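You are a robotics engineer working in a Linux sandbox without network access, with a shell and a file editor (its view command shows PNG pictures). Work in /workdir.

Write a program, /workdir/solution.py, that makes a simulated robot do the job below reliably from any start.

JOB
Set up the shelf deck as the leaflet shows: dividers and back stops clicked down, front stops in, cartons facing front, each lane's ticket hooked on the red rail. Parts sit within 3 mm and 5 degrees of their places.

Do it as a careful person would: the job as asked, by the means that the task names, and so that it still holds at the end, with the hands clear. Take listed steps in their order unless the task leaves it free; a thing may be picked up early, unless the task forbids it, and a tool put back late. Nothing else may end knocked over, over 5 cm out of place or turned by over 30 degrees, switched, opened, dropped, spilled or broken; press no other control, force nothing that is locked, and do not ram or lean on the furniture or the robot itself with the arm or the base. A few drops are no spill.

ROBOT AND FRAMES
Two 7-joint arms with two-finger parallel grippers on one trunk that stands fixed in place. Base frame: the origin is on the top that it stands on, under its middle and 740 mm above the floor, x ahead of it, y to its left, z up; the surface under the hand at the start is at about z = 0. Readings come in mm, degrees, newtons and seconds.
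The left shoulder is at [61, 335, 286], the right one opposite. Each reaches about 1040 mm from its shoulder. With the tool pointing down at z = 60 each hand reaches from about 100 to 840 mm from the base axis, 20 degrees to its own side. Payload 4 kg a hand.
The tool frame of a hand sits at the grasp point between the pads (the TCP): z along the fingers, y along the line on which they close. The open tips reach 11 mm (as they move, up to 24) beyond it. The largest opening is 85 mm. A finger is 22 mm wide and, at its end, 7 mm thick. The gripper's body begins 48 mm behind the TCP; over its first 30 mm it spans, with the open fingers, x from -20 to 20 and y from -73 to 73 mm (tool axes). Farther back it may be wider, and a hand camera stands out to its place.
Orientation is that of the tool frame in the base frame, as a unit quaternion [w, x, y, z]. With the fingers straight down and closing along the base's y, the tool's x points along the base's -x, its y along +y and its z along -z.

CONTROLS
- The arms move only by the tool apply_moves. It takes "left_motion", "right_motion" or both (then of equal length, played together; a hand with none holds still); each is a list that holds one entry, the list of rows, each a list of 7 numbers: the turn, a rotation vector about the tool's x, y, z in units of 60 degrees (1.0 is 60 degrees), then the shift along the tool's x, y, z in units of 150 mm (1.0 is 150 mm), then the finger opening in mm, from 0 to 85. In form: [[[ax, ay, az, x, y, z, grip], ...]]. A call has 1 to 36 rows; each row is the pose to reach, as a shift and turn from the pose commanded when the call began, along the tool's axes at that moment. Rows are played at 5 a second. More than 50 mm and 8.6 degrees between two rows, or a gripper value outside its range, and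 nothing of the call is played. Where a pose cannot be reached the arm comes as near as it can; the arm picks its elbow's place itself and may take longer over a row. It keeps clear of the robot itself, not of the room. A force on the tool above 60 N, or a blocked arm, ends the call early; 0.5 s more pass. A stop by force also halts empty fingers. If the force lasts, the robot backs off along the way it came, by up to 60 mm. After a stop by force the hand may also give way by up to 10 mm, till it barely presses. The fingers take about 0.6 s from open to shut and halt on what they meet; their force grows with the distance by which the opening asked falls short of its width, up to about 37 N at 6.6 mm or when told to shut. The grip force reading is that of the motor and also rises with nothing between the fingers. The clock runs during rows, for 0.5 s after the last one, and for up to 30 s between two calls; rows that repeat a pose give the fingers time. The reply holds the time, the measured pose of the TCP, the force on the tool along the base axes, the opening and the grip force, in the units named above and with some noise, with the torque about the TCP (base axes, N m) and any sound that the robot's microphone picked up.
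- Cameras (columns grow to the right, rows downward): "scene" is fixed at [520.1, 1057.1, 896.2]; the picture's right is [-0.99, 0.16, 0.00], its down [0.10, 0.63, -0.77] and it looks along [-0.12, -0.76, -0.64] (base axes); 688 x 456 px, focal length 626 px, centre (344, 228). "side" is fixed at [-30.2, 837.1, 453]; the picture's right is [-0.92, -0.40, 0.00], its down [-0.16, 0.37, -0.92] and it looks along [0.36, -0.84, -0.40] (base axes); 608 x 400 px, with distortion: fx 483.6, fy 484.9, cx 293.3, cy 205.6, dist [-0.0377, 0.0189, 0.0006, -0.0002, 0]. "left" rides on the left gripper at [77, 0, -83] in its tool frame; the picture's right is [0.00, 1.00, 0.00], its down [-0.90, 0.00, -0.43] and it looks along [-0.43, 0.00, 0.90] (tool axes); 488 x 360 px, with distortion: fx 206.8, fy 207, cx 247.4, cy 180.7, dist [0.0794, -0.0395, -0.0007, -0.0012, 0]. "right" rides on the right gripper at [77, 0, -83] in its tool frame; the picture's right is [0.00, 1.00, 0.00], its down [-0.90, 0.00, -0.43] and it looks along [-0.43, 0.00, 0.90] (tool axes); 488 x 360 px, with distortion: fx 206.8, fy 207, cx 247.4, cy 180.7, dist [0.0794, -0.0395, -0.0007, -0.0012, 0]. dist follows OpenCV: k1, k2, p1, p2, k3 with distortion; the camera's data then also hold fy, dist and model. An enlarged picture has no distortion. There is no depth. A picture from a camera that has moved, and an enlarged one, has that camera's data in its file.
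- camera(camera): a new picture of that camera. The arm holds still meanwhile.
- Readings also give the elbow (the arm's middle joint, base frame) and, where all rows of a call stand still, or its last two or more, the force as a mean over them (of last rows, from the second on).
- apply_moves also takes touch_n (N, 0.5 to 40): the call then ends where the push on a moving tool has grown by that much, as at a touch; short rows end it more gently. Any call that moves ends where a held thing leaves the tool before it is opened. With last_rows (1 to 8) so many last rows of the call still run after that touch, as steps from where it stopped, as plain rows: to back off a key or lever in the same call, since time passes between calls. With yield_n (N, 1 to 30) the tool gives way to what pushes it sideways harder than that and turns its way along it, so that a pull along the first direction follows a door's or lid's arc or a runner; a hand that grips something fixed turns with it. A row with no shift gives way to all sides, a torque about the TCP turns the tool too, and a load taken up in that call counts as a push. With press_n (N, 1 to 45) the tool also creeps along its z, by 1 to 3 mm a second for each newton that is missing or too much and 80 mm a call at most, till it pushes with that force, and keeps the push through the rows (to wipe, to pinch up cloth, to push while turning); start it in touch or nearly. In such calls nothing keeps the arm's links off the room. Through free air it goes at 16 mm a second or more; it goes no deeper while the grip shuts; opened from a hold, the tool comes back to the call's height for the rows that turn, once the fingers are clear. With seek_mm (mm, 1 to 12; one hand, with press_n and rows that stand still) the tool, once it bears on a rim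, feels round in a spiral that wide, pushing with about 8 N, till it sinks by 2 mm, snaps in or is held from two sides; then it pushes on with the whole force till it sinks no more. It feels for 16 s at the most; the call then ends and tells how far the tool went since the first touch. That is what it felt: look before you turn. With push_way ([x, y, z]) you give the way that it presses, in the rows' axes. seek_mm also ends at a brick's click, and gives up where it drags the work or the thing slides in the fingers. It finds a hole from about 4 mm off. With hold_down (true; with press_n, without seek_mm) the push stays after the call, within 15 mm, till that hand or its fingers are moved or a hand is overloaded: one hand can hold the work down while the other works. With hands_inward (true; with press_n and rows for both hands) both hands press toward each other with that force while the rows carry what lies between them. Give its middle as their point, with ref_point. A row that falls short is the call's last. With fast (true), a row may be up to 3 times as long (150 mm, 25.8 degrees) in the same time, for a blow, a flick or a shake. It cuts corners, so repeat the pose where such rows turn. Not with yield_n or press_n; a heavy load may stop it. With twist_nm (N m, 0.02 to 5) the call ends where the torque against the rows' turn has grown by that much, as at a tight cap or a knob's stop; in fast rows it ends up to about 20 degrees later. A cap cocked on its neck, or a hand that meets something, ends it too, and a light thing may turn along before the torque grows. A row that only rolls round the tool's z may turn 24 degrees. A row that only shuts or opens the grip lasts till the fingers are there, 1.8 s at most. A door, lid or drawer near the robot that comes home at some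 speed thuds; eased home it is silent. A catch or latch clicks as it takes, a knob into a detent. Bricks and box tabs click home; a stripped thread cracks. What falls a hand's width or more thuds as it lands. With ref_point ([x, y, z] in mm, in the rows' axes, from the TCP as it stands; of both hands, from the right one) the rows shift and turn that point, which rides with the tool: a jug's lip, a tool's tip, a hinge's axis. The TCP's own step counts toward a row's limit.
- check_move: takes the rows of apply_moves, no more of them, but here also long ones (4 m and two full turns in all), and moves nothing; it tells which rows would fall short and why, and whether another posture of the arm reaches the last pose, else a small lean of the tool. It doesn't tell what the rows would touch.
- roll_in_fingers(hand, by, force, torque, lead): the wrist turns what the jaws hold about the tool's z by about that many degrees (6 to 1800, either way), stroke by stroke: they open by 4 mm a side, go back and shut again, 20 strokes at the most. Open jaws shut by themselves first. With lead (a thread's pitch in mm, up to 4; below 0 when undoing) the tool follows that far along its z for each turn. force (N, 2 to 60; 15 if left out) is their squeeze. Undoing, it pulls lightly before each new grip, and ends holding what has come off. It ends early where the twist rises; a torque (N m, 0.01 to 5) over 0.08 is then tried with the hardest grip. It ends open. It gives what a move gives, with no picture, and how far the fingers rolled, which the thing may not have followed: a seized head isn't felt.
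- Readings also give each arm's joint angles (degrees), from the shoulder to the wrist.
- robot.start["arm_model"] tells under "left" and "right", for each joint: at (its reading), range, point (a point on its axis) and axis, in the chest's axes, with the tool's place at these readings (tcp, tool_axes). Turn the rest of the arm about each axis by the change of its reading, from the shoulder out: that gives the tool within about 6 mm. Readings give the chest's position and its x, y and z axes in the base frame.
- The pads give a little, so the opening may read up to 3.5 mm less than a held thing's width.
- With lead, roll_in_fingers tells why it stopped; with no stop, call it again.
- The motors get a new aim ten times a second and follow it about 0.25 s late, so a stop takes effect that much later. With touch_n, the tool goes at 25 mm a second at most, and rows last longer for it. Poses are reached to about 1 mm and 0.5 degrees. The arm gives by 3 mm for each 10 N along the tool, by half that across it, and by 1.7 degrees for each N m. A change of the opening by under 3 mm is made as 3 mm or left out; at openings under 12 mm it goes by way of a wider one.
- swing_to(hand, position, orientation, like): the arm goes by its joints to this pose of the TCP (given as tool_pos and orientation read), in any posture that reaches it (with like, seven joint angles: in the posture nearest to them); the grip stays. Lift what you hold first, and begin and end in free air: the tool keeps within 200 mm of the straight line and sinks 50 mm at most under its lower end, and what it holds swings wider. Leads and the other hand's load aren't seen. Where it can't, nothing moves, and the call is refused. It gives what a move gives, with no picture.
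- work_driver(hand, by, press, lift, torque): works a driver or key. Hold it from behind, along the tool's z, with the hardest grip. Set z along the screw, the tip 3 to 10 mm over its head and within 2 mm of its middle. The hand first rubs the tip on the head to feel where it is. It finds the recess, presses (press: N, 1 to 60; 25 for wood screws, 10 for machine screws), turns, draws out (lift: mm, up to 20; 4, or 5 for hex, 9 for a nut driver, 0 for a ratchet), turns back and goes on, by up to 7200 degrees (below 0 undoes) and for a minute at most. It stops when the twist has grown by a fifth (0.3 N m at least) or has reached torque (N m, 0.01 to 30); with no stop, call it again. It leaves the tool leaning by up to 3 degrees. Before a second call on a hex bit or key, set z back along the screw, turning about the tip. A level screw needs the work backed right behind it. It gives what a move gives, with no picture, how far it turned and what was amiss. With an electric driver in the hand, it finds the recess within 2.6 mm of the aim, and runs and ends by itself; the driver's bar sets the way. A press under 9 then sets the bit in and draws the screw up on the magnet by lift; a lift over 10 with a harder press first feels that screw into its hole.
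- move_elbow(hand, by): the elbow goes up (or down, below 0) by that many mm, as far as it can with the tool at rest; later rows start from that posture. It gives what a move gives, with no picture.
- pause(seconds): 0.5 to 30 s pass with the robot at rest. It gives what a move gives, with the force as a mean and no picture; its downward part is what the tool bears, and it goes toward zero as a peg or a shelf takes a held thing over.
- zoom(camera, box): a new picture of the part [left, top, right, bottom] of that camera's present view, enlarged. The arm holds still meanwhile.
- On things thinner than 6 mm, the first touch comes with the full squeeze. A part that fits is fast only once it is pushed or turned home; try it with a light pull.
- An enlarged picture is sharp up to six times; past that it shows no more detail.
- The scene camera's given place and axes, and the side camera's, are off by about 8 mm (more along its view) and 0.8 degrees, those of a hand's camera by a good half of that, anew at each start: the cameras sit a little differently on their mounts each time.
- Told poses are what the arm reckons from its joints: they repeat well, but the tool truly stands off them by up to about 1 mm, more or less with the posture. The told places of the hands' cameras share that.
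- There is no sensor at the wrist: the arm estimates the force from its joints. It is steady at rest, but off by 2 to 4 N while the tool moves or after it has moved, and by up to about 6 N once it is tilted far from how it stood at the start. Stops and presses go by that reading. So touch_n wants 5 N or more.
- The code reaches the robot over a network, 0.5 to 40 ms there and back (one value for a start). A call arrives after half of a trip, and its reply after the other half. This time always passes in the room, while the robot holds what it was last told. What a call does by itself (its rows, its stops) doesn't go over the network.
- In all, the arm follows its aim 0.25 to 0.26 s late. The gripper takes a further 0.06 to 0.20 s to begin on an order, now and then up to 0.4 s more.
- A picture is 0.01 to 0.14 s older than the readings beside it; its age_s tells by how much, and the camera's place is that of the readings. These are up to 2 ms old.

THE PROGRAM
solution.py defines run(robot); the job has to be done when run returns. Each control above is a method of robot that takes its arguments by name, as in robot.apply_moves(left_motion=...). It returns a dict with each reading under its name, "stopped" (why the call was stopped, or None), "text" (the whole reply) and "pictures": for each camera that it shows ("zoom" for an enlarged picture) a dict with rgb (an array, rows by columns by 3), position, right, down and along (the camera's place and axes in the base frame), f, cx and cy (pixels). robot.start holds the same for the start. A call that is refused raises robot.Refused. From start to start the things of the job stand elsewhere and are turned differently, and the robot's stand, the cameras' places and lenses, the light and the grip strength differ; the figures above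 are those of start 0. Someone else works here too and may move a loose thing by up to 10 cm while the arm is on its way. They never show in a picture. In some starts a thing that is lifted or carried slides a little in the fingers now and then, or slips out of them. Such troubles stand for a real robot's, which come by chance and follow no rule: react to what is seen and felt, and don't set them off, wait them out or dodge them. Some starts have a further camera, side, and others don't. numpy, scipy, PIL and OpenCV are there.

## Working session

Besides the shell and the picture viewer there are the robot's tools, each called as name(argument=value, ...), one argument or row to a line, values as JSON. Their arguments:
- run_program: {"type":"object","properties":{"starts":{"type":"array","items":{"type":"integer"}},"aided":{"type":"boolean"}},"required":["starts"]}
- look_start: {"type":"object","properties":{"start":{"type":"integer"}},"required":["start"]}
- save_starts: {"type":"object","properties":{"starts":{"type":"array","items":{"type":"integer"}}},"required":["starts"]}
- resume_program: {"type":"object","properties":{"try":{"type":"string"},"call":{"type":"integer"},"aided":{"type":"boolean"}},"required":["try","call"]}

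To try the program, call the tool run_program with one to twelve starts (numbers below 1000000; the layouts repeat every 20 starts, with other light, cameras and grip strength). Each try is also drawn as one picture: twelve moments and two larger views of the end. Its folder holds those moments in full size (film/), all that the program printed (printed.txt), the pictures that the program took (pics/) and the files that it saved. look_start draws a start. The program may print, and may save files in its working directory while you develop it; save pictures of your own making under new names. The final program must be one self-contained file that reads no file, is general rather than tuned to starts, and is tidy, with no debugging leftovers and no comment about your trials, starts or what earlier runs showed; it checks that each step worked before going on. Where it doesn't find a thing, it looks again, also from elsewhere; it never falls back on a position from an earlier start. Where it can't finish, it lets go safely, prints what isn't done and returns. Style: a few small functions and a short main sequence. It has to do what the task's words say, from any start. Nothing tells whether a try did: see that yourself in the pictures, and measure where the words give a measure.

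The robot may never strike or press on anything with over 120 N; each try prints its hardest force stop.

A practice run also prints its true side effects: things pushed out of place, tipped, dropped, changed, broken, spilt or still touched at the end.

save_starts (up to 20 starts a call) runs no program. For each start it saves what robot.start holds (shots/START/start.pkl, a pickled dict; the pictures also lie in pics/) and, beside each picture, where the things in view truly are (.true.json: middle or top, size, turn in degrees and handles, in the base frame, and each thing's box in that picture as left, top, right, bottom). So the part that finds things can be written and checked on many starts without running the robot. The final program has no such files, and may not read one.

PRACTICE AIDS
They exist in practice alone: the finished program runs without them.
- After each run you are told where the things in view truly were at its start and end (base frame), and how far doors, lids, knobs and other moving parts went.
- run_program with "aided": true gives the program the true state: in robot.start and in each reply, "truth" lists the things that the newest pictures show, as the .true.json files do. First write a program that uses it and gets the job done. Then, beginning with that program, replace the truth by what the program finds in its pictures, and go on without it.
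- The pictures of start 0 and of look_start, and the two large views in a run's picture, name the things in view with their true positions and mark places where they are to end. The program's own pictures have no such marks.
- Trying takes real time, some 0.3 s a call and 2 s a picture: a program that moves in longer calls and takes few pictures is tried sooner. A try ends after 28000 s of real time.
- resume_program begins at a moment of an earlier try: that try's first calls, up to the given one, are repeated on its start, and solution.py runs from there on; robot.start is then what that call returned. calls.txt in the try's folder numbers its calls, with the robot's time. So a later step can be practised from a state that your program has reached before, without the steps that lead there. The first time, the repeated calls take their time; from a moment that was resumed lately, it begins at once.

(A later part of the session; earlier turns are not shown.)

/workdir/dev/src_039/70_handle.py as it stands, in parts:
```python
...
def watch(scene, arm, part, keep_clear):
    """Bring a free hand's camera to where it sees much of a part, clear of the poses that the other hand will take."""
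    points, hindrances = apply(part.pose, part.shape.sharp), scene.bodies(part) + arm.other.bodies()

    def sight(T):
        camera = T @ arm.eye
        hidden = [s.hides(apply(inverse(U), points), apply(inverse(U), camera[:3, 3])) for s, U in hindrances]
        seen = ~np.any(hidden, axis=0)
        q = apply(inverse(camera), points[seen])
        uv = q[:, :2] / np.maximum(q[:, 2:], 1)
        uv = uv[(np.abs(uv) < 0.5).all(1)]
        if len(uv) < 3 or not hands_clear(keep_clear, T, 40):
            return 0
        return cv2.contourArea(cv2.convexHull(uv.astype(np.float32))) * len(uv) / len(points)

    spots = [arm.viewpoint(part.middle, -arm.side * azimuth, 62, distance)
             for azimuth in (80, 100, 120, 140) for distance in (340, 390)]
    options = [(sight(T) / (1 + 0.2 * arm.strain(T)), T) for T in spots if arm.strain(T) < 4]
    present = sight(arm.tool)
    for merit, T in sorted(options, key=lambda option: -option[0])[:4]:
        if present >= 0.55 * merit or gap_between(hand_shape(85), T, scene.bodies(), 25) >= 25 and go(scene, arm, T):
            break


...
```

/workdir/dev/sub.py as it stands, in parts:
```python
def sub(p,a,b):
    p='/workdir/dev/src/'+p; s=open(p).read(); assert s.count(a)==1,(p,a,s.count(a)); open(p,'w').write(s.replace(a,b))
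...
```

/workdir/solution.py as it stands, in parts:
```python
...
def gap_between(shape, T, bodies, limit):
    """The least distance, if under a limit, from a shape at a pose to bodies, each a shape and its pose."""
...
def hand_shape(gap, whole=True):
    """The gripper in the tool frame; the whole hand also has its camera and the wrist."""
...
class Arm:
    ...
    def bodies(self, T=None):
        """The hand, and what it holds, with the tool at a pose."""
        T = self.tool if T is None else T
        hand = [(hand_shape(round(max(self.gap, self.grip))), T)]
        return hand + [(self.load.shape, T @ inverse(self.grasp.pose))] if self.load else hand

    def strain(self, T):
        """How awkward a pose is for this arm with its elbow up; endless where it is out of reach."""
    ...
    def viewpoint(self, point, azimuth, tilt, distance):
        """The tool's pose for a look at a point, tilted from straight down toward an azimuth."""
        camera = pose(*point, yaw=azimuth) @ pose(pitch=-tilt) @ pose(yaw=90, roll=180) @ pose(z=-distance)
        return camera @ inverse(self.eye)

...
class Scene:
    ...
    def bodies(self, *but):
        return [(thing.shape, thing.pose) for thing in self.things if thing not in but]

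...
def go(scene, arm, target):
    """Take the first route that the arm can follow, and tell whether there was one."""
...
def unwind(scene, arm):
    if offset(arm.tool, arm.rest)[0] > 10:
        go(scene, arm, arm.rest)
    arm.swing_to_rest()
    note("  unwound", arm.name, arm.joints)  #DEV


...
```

```bash
cd /workdir/dev; python3 - <<'E'
from sub import *
sub('70_handle.py','''    spots = [arm.viewpoint(part.middle, -arm.side * azimuth, 62, distance)
             for azimuth in (80, 100, 120, 140) for distance in (340, 390)]
    options = [(sight(T) / (1 + 0.2 * arm.strain(T)), T) for T in spots if arm.strain(T) < 4]
    present = sight(arm.tool)
    for merit, T in sorted(options, key=lambda option: -option[0])[:4]:
        if present >= 0.55 * merit or gap_between(hand_shape(85), T, scene.bodies(), 25) >= 25 and go(scene, arm, T):
            break
''','''    def serves(merit, T):
        clear = gap_between(hand_shape(85), T, scene.bodies(), 25) >= 25
        return sight(arm.tool) >= 0.55 * merit or clear and go(scene, arm, T)

    spots = [arm.viewpoint(part.middle, -arm.side * azimuth, 62, distance)
             for azimuth in (80, 100, 120, 140) for distance in (340, 390)]
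    options = [(sight(T) / (1 + 0.2 * arm.strain(T)), T) for T in spots if arm.strain(T) < 4]
    options = sorted(options, key=lambda option: -option[0])[:4]
    if not any(serves(*option) for option in options) and not sight(arm.tool):
        unwind(scene, arm)
        any(serves(*option) for option in options)
''')
E
cd ..; sh dev/build.sh final; python3 dev/lint.py; awk 'length>120' solution.py; sed -n '1,40p' solution.py; sed -n '/^# -* the parts/,/^# -* pictures/p' solution.py | head -0; grep -n "^# --" solution.py
```

```text
1980 lines
undefined: [] unused: []
unused members: [] []
long lines: []
"""Sets up the shelf deck as its leaflet shows.

Both hand cameras are calibrated on the deck, and models of the parts are fitted to the edges in their pictures.
Each part is then picked, measured in the hand, seated by touch and checked. What gets lost is looked for again.
"""
import collections
import contextlib
import copy
import dataclasses
import functools
import itertools

import cv2
import numpy as np
from scipy import ndimage
from scipy.spatial import ConvexHull
from scipy.spatial.transform import Rotation


# ---------------------------------------------------------------- geometry (mm, degrees)

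def pose(x=0.0, y=0.0, z=0.0, yaw=0.0, pitch=0.0, roll=0.0):
    T = np.eye(4)
    T[:3, :3] = Rotation.from_euler("xyz", [roll, pitch, yaw], degrees=True).as_matrix()
    T[:3, 3] = x, y, z
    return T


def twist(v):
    """The pose of a shift and a rotation vector, or the poses of many."""
    T = np.tile(np.eye(4), v.shape[:-1] + (1, 1))
    T[..., :3, :3] = Rotation.from_rotvec(np.radians(v[..., 3:])).as_matrix()
    T[..., :3, 3] = v[..., :3]
    return T


def twists(ranges, steps):
    """All shifts and rotation vectors on a grid, each of their six parts within a range about zero."""
    axes = [np.arange(-r, r + 0.1, step) for r, step in zip(ranges, np.repeat(steps, 3))]
    return np.array(list(itertools.product(*axes)))
20:# ---------------------------------------------------------------- geometry (mm, degrees)
185:# ---------------------------------------------------------------- the things of the job
365:# ---------------------------------------------------------------- pictures
579:# ---------------------------------------------------------------- guessing where a shape is
742:# ---------------------------------------------------------------- arms
941:# ---------------------------------------------------------------- getting about
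1080:# ---------------------------------------------------------------- finding the things
1297:# ---------------------------------------------------------------- finding things again
1422:# ---------------------------------------------------------------- choosing a grasp
1581:# ---------------------------------------------------------------- handling the parts
1858:# ---------------------------------------------------------------- the job
```

```bash
cd /workdir; cat dev/src/20_shapes.py dev/src/25_kinds.py dev/src/60_plan.py | grep -v "#DEV"
```

```text
# ---------------------------------------------------------------- the things of the job
# Every part's frame has x toward the shelf's back, y to the left and z up from its underside.

DECK_TOP = 34.0
LANES = (64.0, 0.0, -64.0)
DIVIDER_LINES = (96.0, 32.0, -32.0, -96.0)

DECK = Shape(
    [box(-83.2, 86.8, -112, 112, 0, DECK_TOP), box(-85.9, -83.2, -112, 112, 0, DECK_TOP + 12)]
    + [box(x - 3.8, x + 3.8, y - 2.8, y + 2.8, DECK_TOP, DECK_TOP + 7.6) for x in (-69, 69) for y in DIVIDER_LINES]
    + [box(24.4, 39.6, y - 3.6, y + 3.6, DECK_TOP, DECK_TOP + 7.6) for y in LANES],
    [hole(-62.1, y, DECK_TOP, 1.9, 22.5) for y in LANES])
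DIVIDER = Shape(
    [plate([(77, 1), (77, 43), (72.5, 53.3), (62, 58)], 1, -1.5, 1.5)]
    + [box(x - 8, x + 8, -7, 7, 0, 9) for x in (-69, 69)], step=2.0)
BACK_STOP = Shape(
    [plate([(14, 0), (21, 16), (21, 68), (15, 74)], 0, -20, -16), box(-16, 22, -14, 14, 0, 9)],
    [hole(0, 0, 9, 8.6, 4.65), hole(0, 0, 0, 8.6, 4.65)[::-1]], step=2.0)
FRONT_STOP = Shape([plate([(22, 0), (22, 42), (18, 46)], 0, -1.5, 1.5)], step=1.5)
CARTON = Shape([box(-17, 17, -28, 28, 0, 100)], bevel=0.33)
TICKET = Shape([box(-4.5, -2.2, -24, 24, 0, 22), box(-4.5, 4.3, -24, 24, 22, 38), box(2, 4.3, -24, 24, 11, 22)],
               [apply(pose(-4.55, pitch=-90), hole(15.2, 0, 0, 12.6, 21.4))], step=2.0)
SLOT_RACK = Shape([box(-22, 22, -115, 115, 0, 16)], [hole(0, y, 16, 1.9, 23) for y in (-78, 0, 78)], step=5.0)
HOOK_RACK = Shape([box(-20, 20, -115, 115, 0, 12), box(-1, 1, -115, 115, 12, 42)], step=5.0)
LEAFLET_FACE = pose(pitch=30.2)
LEAFLET = Shape(
    [apply(LEAFLET_FACE, box(0, 2, -213, 213, 0, 305))],
    [apply(LEAFLET_FACE @ pose(pitch=-90), hole(141, 0, 0, *half)) for half in ((133, 68), (44.3, 203))], step=10.0)

# Print can look like the edges of parts, so these bodies count as larger when parts are looked for.
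PADDED = {LEAFLET: Shape([apply(LEAFLET_FACE, box(-7, 250, -213, 213, -10, 305))], step=50.0),
          CARTON: Shape([box(-20.5, 20.5, -31.5, 31.5, -3.5, 103.5)], step=50.0)}

COLUMN = Shape([drum(54, 0, 330)], step=20.0)
TRUNK = Shape([drum(50, 0, 120)], step=20.0)

# Brightness, red against blue and green against both; and the mean and spread of each colour in these terms.
TINTS = np.float32([[1 / 3, 1, -0.5], [1 / 3, 0, 1], [1 / 3, -1, -0.5]])
COLOURS = {"pink": [(0.1, 0.3, -0.22), (0.5, 0.13, 0.08)], "green": [(0.0, 0.08, 0.29), (0.5, 0.11, 0.1)],
           "blue": [(0.0, -0.45, 0.01), (0.5, 0.16, 0.07)], "grey": [(0.05, 0.1, 0.01), (0.4, 0.032, 0.035)],
           "black": [(-0.85, 0.09, 0.0), (0.38, 0.09, 0.06)], "wood": [(0.0, 0.68, 0.06), (0.5, 0.17, 0.08)]}


def tip_reach(gap):
    """How far the finger tips stand beyond the TCP."""
    return np.sqrt(57.5 ** 2 - (gap / 2 - 5.5) ** 2) - 33.3


@functools.lru_cache(maxsize=None)
def hand_shape(gap, whole=True):
    """The gripper in the tool frame; the whole hand also has its camera and the wrist."""
    y, tip = gap / 2, tip_reach(gap)
    out, back = np.interp(gap, [0, 50, 85], [57, 62, 63]), np.interp(gap, [0, 85], [-65, -90])

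    def link(half_x, outline):
        return [np.array([[x, s * u, z] for u, z in outline for x in (-half_x, half_x)]) for s in (-1, 1)]

    return Shape(
        link(11, [(y, tip), (y + 7, tip), (y + 8, tip - 38), (y, tip - 38)])
        + link(8, [(y + 7, tip - 14), (y + 15, tip - 36), (y + 32, tip - 49), (y + 2, tip - 50)])
        + link(19.5, [(y + 2, tip - 44), (y + 8, tip - 39), (y + 14, tip - 44), (19, -78), (7, -78)])
        + link(14, [(y + 22, tip - 46), (y + 31, tip - 48), (out + 7, back), (out + 5, back - 8), (30, -90)])
        + [box(-20, 20, -30, 30, -78, -48), box(-23, 23, -38, 38, -100, -78), drum(42, -150, -100)]
        + whole * [drum(48, -330, -150), box(60, 101, -16, 16, -117, -81), box(-62, 75, -21, 21, -124, -83),
                   box(20, 83, -47, 47, -170, -139)], step=7.0)
class Grasp:
    """The tool's pose in a part's frame, the width between the pads and how poor a hold it is."""

    def __init__(self, T, width, cost=0.0):
        self.pose, self.width, self.cost = T, width, cost

    def opening(self, slack):
        return max(13, round(self.width + slack))


def pinches(axis, width, point, over, cost=0.0):
    """Grasps from all round that close along one of a part's axes, with the tips so far over a point."""
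    y, u, v = np.roll(np.eye(3), -axis, axis=0)
    grasps = []
    for angle, flip in itertools.product(np.radians(range(0, 360, 10)), (1, -1)):
        z = np.cos(angle) * u + np.sin(angle) * v
        T = pose(*(point + (over - tip_reach(width)) * z))
        T[:3, :3] = np.c_[np.cross(flip * y, z), flip * y, z]
        grasps.append(Grasp(T, width, cost))
    return grasps


def printed(x, ys, zs, contrast, marked):
    """A face of a part as points, its normal, which points lie on a white label, and how plain that should be."""
    y, z = (a.ravel() for a in np.meshgrid(np.linspace(*ys, 24), np.linspace(*zs, 24)))
    return np.c_[np.full(y.size, x), y, z], np.array([np.sign(x), 0, 0]), marked(y, z), contrast


@dataclasses.dataclass(eq=False, repr=False)
class Kind:
    name: str
    shape: Shape
    grasps: list = ()
    hover: tuple = ()           # how far behind and over its place it is lined up
    gate: tuple = ()            # the same for a point on its way down
    play: tuple = ()            # whether it can slide along x and y in its place
    clicks: bool = False
    soft: bool = False
    prints: list = ()           # faces that tell its front from its back
    flips: list = ()            # half turns after which its outline looks the same
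    two_sided: bool = False


HALF_TURN = pose(yaw=180)
DECKS, LEAFLETS = Kind("deck", DECK), Kind("leaflet", LEAFLET)
SLOT_RACKS, HOOK_RACKS = Kind("rack of the front stops", SLOT_RACK), Kind("rack of the tickets", HOOK_RACK)
DIVIDERS = Kind(
    "divider", DIVIDER, hover=(0, 28), gate=(0, 12), clicks=True, two_sided=True,
    grasps=pinches(1, 3, (0, 0, 47), 12) + pinches(1, 3, (-25, 0, 47), 12, 4) + pinches(1, 3, (25, 0, 47), 12, 4)
    + pinches(2, 9, (-69, 0, 4.5), -2.7, 4) + pinches(2, 9, (69, 0, 4.5), -2.7, 4)
    + pinches(2, 57, (-30, 0, 29.5), 1, 8) + pinches(2, 57, (30, 0, 29.5), 1, 8)
    + pinches(1, 3, (-58, 0, 38), 10, 10) + pinches(1, 3, (58, 0, 38), 10, 10))
BACK_STOPS = Kind(
    "back stop", BACK_STOP, hover=(0, 64), gate=(0, 12), clicks=True,
    grasps=pinches(0, 4, (-18, 0, 63), 11) + pinches(1, 42, (-18, 0, 60), 6, 6)
    + pinches(1, 28, (10, 0, 4.5), 12, 3) + pinches(2, 9, (14, 0, 4.5), 10, 2) + pinches(1, 42, (-18, 0, 30), 2, 8))
FRONT_STOPS = Kind(
    "front stop", FRONT_STOP, hover=(0, 72), gate=(0, 17), two_sided=True,
    grasps=pinches(0, 3, (0, 0, 37), 9) + pinches(1, 44, (0, 0, 34), 6, 3) + pinches(1, 44, (0, 0, 14), 1.2, 6)
    + pinches(1, 44, (0, 0, 32), 1.2, 8) + pinches(0, 3, (0, 0, 23), 0, 8) + pinches(2, 46, (0, 0, 23), 1.2, 10))
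CARTONS = Kind(
    "carton", CARTON, hover=(-3, 106), gate=(1.4, 24), play=(True, True), soft=True,
    grasps=pinches(0, 34, (0, 0, 90), 8) + pinches(1, 56, (0, 0, 90), 8) + pinches(0, 34, (0, 0, 90), 2, 2)
    + pinches(1, 56, (0, 0, 90), 2, 2) + pinches(0, 34, (0, 0, 40), 8, 4) + pinches(1, 56, (0, 0, 40), 8, 4)
    + pinches(0, 34, (0, 0, 12), 6, 8) + pinches(1, 56, (0, 0, 12), 6, 8),
    prints=[printed(-17, (-24, 24), (16, 64), 0.5, lambda y, z: np.hypot(y, z - 44) < 12.5),
            printed(17, (-24, 24), (6, 64), 0.5, lambda y, z: (abs(y) < 17) & (abs(z - 23) < 17))],
    flips=[pose(), HALF_TURN, pose(z=100, roll=180), pose(z=100, roll=180) @ HALF_TURN])
TICKETS = Kind(
    "ticket", TICKET, hover=(-8, 40), gate=(0.4, 16), play=(False, True),
    grasps=pinches(1, 48, (-9, 0, 33), 5) + pinches(0, 8.8, (0, 0, 31), 5, 2) + pinches(1, 48, (0, 0, 10), 1, 6)
    + pinches(1, 48, (0, 0, 28), 1, 8) + pinches(2, 38, (-1, 0, 19), 2, 10),
    prints=[printed(-4.5, (-20, 20), (16, 37), 1.2, lambda y, z: z < 27.8)], flips=[pose(), HALF_TURN])
RACKS = {FRONT_STOPS: SLOT_RACKS, TICKETS: HOOK_RACKS}
RIDING_HEIGHTS = {FRONT_STOPS: 5.0, TICKETS: 20.0}


def misfit(kind, T, place):
    """How far a part at a pose is off a place, as a share of what the job allows."""
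    middle = pose(*kind.shape.middle)
    offsets = [offset(T @ middle, U @ middle) for U in [place] + kind.two_sided * [place @ HALF_TURN]]
    return min(max(distance / 3, angle / 5) for distance, angle in offsets)


@dataclasses.dataclass(eq=False)
class Thing:
    kind: Kind
    colour: str
    pose: np.ndarray
    seat: np.ndarray = None     # its place in the deck's frame, once it sits there
    origin: np.ndarray = None   # where it was last taken from
    proof: np.ndarray = None    # how well each of its flips agrees with the print seen so far
    lost_at: np.ndarray = None  # where it went missing, until it is in a hand again
    retouches: int = 0          # how often it was taken up again to be set more exactly

    @property
    def shape(self):
        return self.kind.shape

    @property
    def corners(self):
        return apply(self.pose, self.shape.corners)

    @property
    def middle(self):
        return apply(self.pose, self.shape.middle)

    @property
    def lies_flat(self):
        """Whether it stands so little over the top that only the very tips of the fingers can hold it."""
        return self.corners[:, 2].max() < 6
# ---------------------------------------------------------------- choosing a grasp

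PICK_SLACK, PUT_SLACK = 10, 5
Plan = collections.namedtuple("Plan", "part arm grasp final_grasp goal")


def backed(tool):
    """Where the last, straight stretch to a grasp begins."""
    return tool @ pose(z=-25)


def cheapest(options, surcharge):
    """Of (cost, option) pairs, the pair that is cheapest with a surcharge which is dear to work out."""
    best = np.inf, None
    for cost, option in sorted(options, key=lambda pair: pair[0]):
        if cost < best[0] and cost + (extra := surcharge(option)) < best[0]:
            best = cost + extra, option
    return best


def crowding(scene, part, grasp, T, slack):
    """How tight it is for the opened hand round a part at a pose and on its way there; endless where it would touch."""
    tool, hand = T @ grasp.pose, hand_shape(grasp.opening(slack))
    floor = min(apply(tool, shape.corners)[:, 2].min() for shape in (hand, hand_shape(round(grasp.width))))
    if floor < -0.6 or any(gap_between(hand, U, [(part.shape, T)], 1) < 1 for U in (tool, raised(backed(tool), 30))):
        return np.inf
    gap = 12.0
    for U in (tool, backed(tool), raised(tool, 40)):
        gap = gap_between(hand, U, scene.bodies(part) + scene.posts, gap)
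    outside = max(0, np.abs(apply(inverse(scene.deck.pose) @ tool, hand_shape(85, False).corners)[:, 1]).max() - 440)
    return 8 * (1 - gap / 12) ** 2 + 5 * max(0, 3 - gap) + 2 * (floor < 3) + outside / 10 if gap > 0.3 else np.inf


def is_buried(scene, part):
    others = [(t.shape, t.pose) for t in scene.loose_parts() if t is not part]
    return any(gap_between(part.shape, raised(part.pose, by), others, 1) <= 0 for by in range(4, 60, 4))


def within_reach(arm, grasps, T):
    """The grasps by which an arm can take a part at a pose, or bring it there, each with its cost."""
    costs = {}
    for grasp in grasps:
        tool = T @ grasp.pose
        lean = np.degrees(np.arccos(np.clip(-tool[2, 2], -1, 1)))
        if lean < 62:
            strain = (arm.strain(tool) + arm.strain(raised(tool, 110))) / 2
            costs[grasp] = grasp.cost / 2 + (lean / 25) ** 2 + strain + arm.risk(tool)
    return {grasp: cost for grasp, cost in costs.items() if cost < np.inf}


def meeting(scene, giver, grasp, next_grasp):
    """The cost and the part's pose for passing it from one hand to the other."""
    hands = [(hand_shape(g.opening(2 * PICK_SLACK)), g.pose) for g in (grasp, next_grasp)]
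    gap = gap_between(*hands[0], hands[1:], 20)
    if gap < 8:
        return np.inf, None
    a, b = grasp.pose[:3, 2], next_grasp.pose[:3, 2]
    turn = Rotation.align_vectors([[0, giver.side, 0], [0, 0, -1]], [b - a, a + b + 0.01], [np.inf, 1])[0]
    level = np.eye(4)
    level[:3, :3] = turn.as_matrix()
    level[:3, 3] = -level[:3, :3] @ (grasp.pose[:3, 3] + next_grasp.pose[:3, 3]) / 2
    options = []
    for yaw, pitch, roll in itertools.product((-30, 0, 30), (-50, -25, 0, 25), (-15, 0, 15)):
        T = pose(scene.deck.pose[0, 3] + 40, 0, 270, yaw, pitch, roll) @ level
        tools = (giver, T @ grasp.pose), (giver.other, T @ next_grasp.pose)
        strain = sum(arm.strain(U) + arm.risk(U) for arm, U in tools)
        options.append((strain + (yaw ** 2 + pitch ** 2 + roll ** 2) / 40 ** 2 + (20 - gap) / 3, T))
    return min(options, key=lambda option: option[0])


def plan(scene, parts, places):
    """Choose a part, an arm, a grasp, one of the (cost, pose) places on the deck, and a change of hands if needed."""
    grasps, goals = parts[0].kind.grasps, [(cost, scene.deck.pose @ place) for cost, place in places]
    holder = next((arm for arm in scene.arms if arm.load), None)
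    if holder:
        picks = {(holder.load, holder): {holder.grasp: 0.0}} if holder.load in parts else {}
    else:
        picks = {(part, arm): within_reach(arm, grasps, part.pose) for part in parts for arm in scene.arms}
    puts = {(k, arm): within_reach(arm, [arm.grasp] if arm.load else grasps, goal)
            for k, (_, goal) in enumerate(goals) for arm in scene.arms}
    burden = {part: 15 * is_buried(scene, part) for part in parts}

    @functools.cache
    def at_pick(part, grasp):
        return 0 if holder else burden[part] + crowding(scene, part, grasp, part.pose, PICK_SLACK)

    @functools.cache
    def at_put(part, grasp, k):
        return crowding(scene, part, grasp, goals[k][1], PUT_SLACK)

    def surcharge(p):
        cost = at_pick(p.part, p.grasp)
        if cost < np.inf:
            cost += at_put(p.part, p.final_grasp, p.goal)
        if cost < np.inf and p.final_grasp is not p.grasp:
            cost += meeting(scene, p.arm, p.grasp, p.final_grasp)[0]
        return cost

    total, best = cheapest([(cost + puts[k, arm][grasp] + goals[k][0], Plan(part, arm, grasp, grasp, k))
                            for (part, arm), costs in picks.items() for grasp, cost in costs.items()
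                            for k in range(len(goals)) if grasp in puts[k, arm]], surcharge)
    if total > 22:
        passes = [(18 + cost + later + goals[k][0], Plan(part, arm, grasp, final, k))
                  for (part, arm), costs in picks.items() for grasp, cost in costs.items()
                  for k in range(len(goals)) for final, later in puts[k, arm.other].items()
                  if grasp.pose[:3, 2] @ final.pose[:3, 2] < 0.2 and 18 + cost + later < min(total, 50)]
        total, best = min((total, best), cheapest(passes, surcharge), key=lambda pair: pair[0])
    if not best:
        raise Blocked(f"there is no way to bring the {parts[0].kind.name} to its place")
    return best._replace(goal=places[best.goal][1])


def free_places(scene, part):
    """Places on the bare top, with their costs and in the deck's frame, where a part can be put aside."""
    others = scene.bodies(part) + scene.posts
    radius = np.linalg.norm(part.shape.half[:2])

    def cost(T):
        point = apply(scene.deck.pose @ T, [[0, 0, 10]])
        room = min(shape.nearest(apply(inverse(U), point), radius + 90) for shape, U in others) - radius
        return (90 - room) / 6 + np.linalg.norm(point - part.middle) / 200 + 50 * (room < 10)

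    spots = sorted(spread_over(np.arange(-120, 121, 30), np.arange(-360, 361, 30), [0]), key=cost)
    spots = [spots[0], next(T for T in spots if offset(T, spots[0])[0] > 100)]
    rests = [(0 if T[2, 2] > 0.99 else 6 + apply(T, part.shape.middle)[2] / 3, T) for T in resting_poses(part.shape)]
    return [(cost(T) + extra, T @ pose(yaw=yaw) @ pose(*-apply(rest, part.shape.middle)[:2]) @ rest)
            for T in spots for extra, rest in sorted(rests, key=lambda pair: pair[0])[:3] for yaw in (0, 90, 180, 270)]


def slides(part, way, others):
    """Shifts along the top that lead a part to where it has most room in a direction, and that room."""
    shifts = [pose(*apply(pose(yaw=way), [length, 0, 0])) for length in range(0, 91, 15)]
    gaps = (gap_between(part.shape, raised(shift @ part.pose, 2), others, 35) for shift in shifts[1:])
    gaps = [0.0, *itertools.takewhile(bool, gaps)]
    return shifts[:np.argmax(gaps) + 1], max(gaps)


def plan_drag(scene, part):
    """An arm, a pose of its shut fingers on a part, and a shift along the top that gives the part more room."""
    others, hand = scene.bodies(part) + scene.posts, hand_shape(0)
    line = part.middle + np.outer(np.arange(0, 60, 0.5), [0, 0, 1])
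    top = line[np.flatnonzero(np.r_[True, part.shape.distance(apply(inverse(part.pose), line[1:])) < 0])[-1]]
    leans, options = [(0, 0)] + [(azimuth, 25) for azimuth in range(0, 360, 90)], []
    for way in range(0, 360, 10):
        shifts, room = slides(part, way, others)
        for arm, (azimuth, lean), turn in itertools.product(scene.arms, leans, range(0, 360, 45)) if room > 4 else ():
            T = pose(*top, yaw=way + azimuth, pitch=lean) @ pose(z=tip_reach(0), yaw=turn) @ DOWN
            strain = sum(arm.strain(U) + arm.risk(U) for U in (T, shifts[-1] @ T))
            options.append((strain + lean / 10 + len(shifts) / 2 - room / 3, (arm, T, shifts)))

    def touches(option):
        return np.inf if any(gap_between(hand, shift @ option[1], others, 2) < 2 for shift in option[2]) else 0

    best = cheapest(options, touches)[1]
    if not best:
        raise Blocked(f"there is no way to get at the {part.kind.name}")
    return best[0], part, best[1], best[2][-1]
```

```bash
cd /workdir/dev; python3 - <<'E'
from sub import *
sub('70_handle.py','''    def serves(merit, T):
        clear = gap_between(hand_shape(85), T, scene.bodies(), 25) >= 25
        return sight(arm.tool) >= 0.55 * merit or clear and go(scene, arm, T)

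    spots = [arm.viewpoint(part.middle, -arm.side * azimuth, 62, distance)
             for azimuth in (80, 100, 120, 140) for distance in (340, 390)]
    options = [(sight(T) / (1 + 0.2 * arm.strain(T)), T) for T in spots if arm.strain(T) < 4]
    options = sorted(options, key=lambda option: -option[0])[:4]
    if not any(serves(*option) for option in options) and not sight(arm.tool):
        unwind(scene, arm)
        any(serves(*option) for option in options)
''','''    def take_up_post():
        return any(sight(arm.tool) >= 0.55 * merit or go(scene, arm, T) for merit, T in options[:4])

    spots = [arm.viewpoint(part.middle, -arm.side * azimuth, 62, distance)
             for azimuth in (80, 100, 120, 140) for distance in (340, 390)]
    spots = [T for T in spots if arm.strain(T) < 4 and gap_between(hand_shape(85), T, scene.bodies(), 25) >= 25]
    options = sorted(((sight(T) / (1 + 0.2 * arm.strain(T)), T) for T in spots), key=lambda option: -option[0])
    if options and not take_up_post() and not sight(arm.tool):
        unwind(scene, arm)
        take_up_post()
''')
E
cd ..; sh dev/build.sh final; python3 dev/lint.py; awk 'length>120' solution.py; grep -n "DEV\|note(\|shot(\|keep(\|stash(\|open(\|pickle" solution.py; grep -n "#" solution.py | grep -v "^[0-9]*:# ---" | cut -c1-170; cp -r dev/src dev/src_040; cp solution.py dev/final_040.py
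```

```text
1979 lines
undefined: [] unused: []
unused members: [] []
long lines: []
1873:def still_open(scene, job):
1933:        elif still_open(scene, job):
1934:            bring(scene, *still_open(scene, job)[0])
1953:            troubles[len(still_open(scene, job))] += 5 if isinstance(trouble, Stumped) else 1
1976:        left = [" ".join(filter(None, (step.colour, step.kind.name))) for step in still_open(scene, job)]
186:# Every part's frame has x toward the shelf's back, y to the left and z up from its underside.
214:# Print can look like the edges of parts, so these bodies count as larger when parts are looked for.
221:# Brightness, red against blue and green against both; and the mean and spread of each colour in these terms.
285:    hover: tuple = ()           # how far behind and over its place it is lined up
286:    gate: tuple = ()            # the same for a point on its way down
287:    play: tuple = ()            # whether it can slide along x and y in its place
290:    prints: list = ()           # faces that tell its front from its back
291:    flips: list = ()            # half turns after which its outline looks the same
341:    seat: np.ndarray = None     # its place in the deck's frame, once it sits there
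342:    origin: np.ndarray = None   # where it was last taken from
343:    proof: np.ndarray = None    # how well each of its flips agrees with the print seen so far
344:    lost_at: np.ndarray = None  # where it went missing, until it is in a hand again
345:    retouches: int = 0          # how often it was taken up again to be set more exactly
784:        self.mishaps = []           # tool poses at which something went wrong
785:        self.shift = np.eye(4)      # from the pose that the arm tells to the one that it has
1082:# Places of the tool (x, y, z, turn) for looking round, in the deck's frame, and whether the deck is in full view.
```

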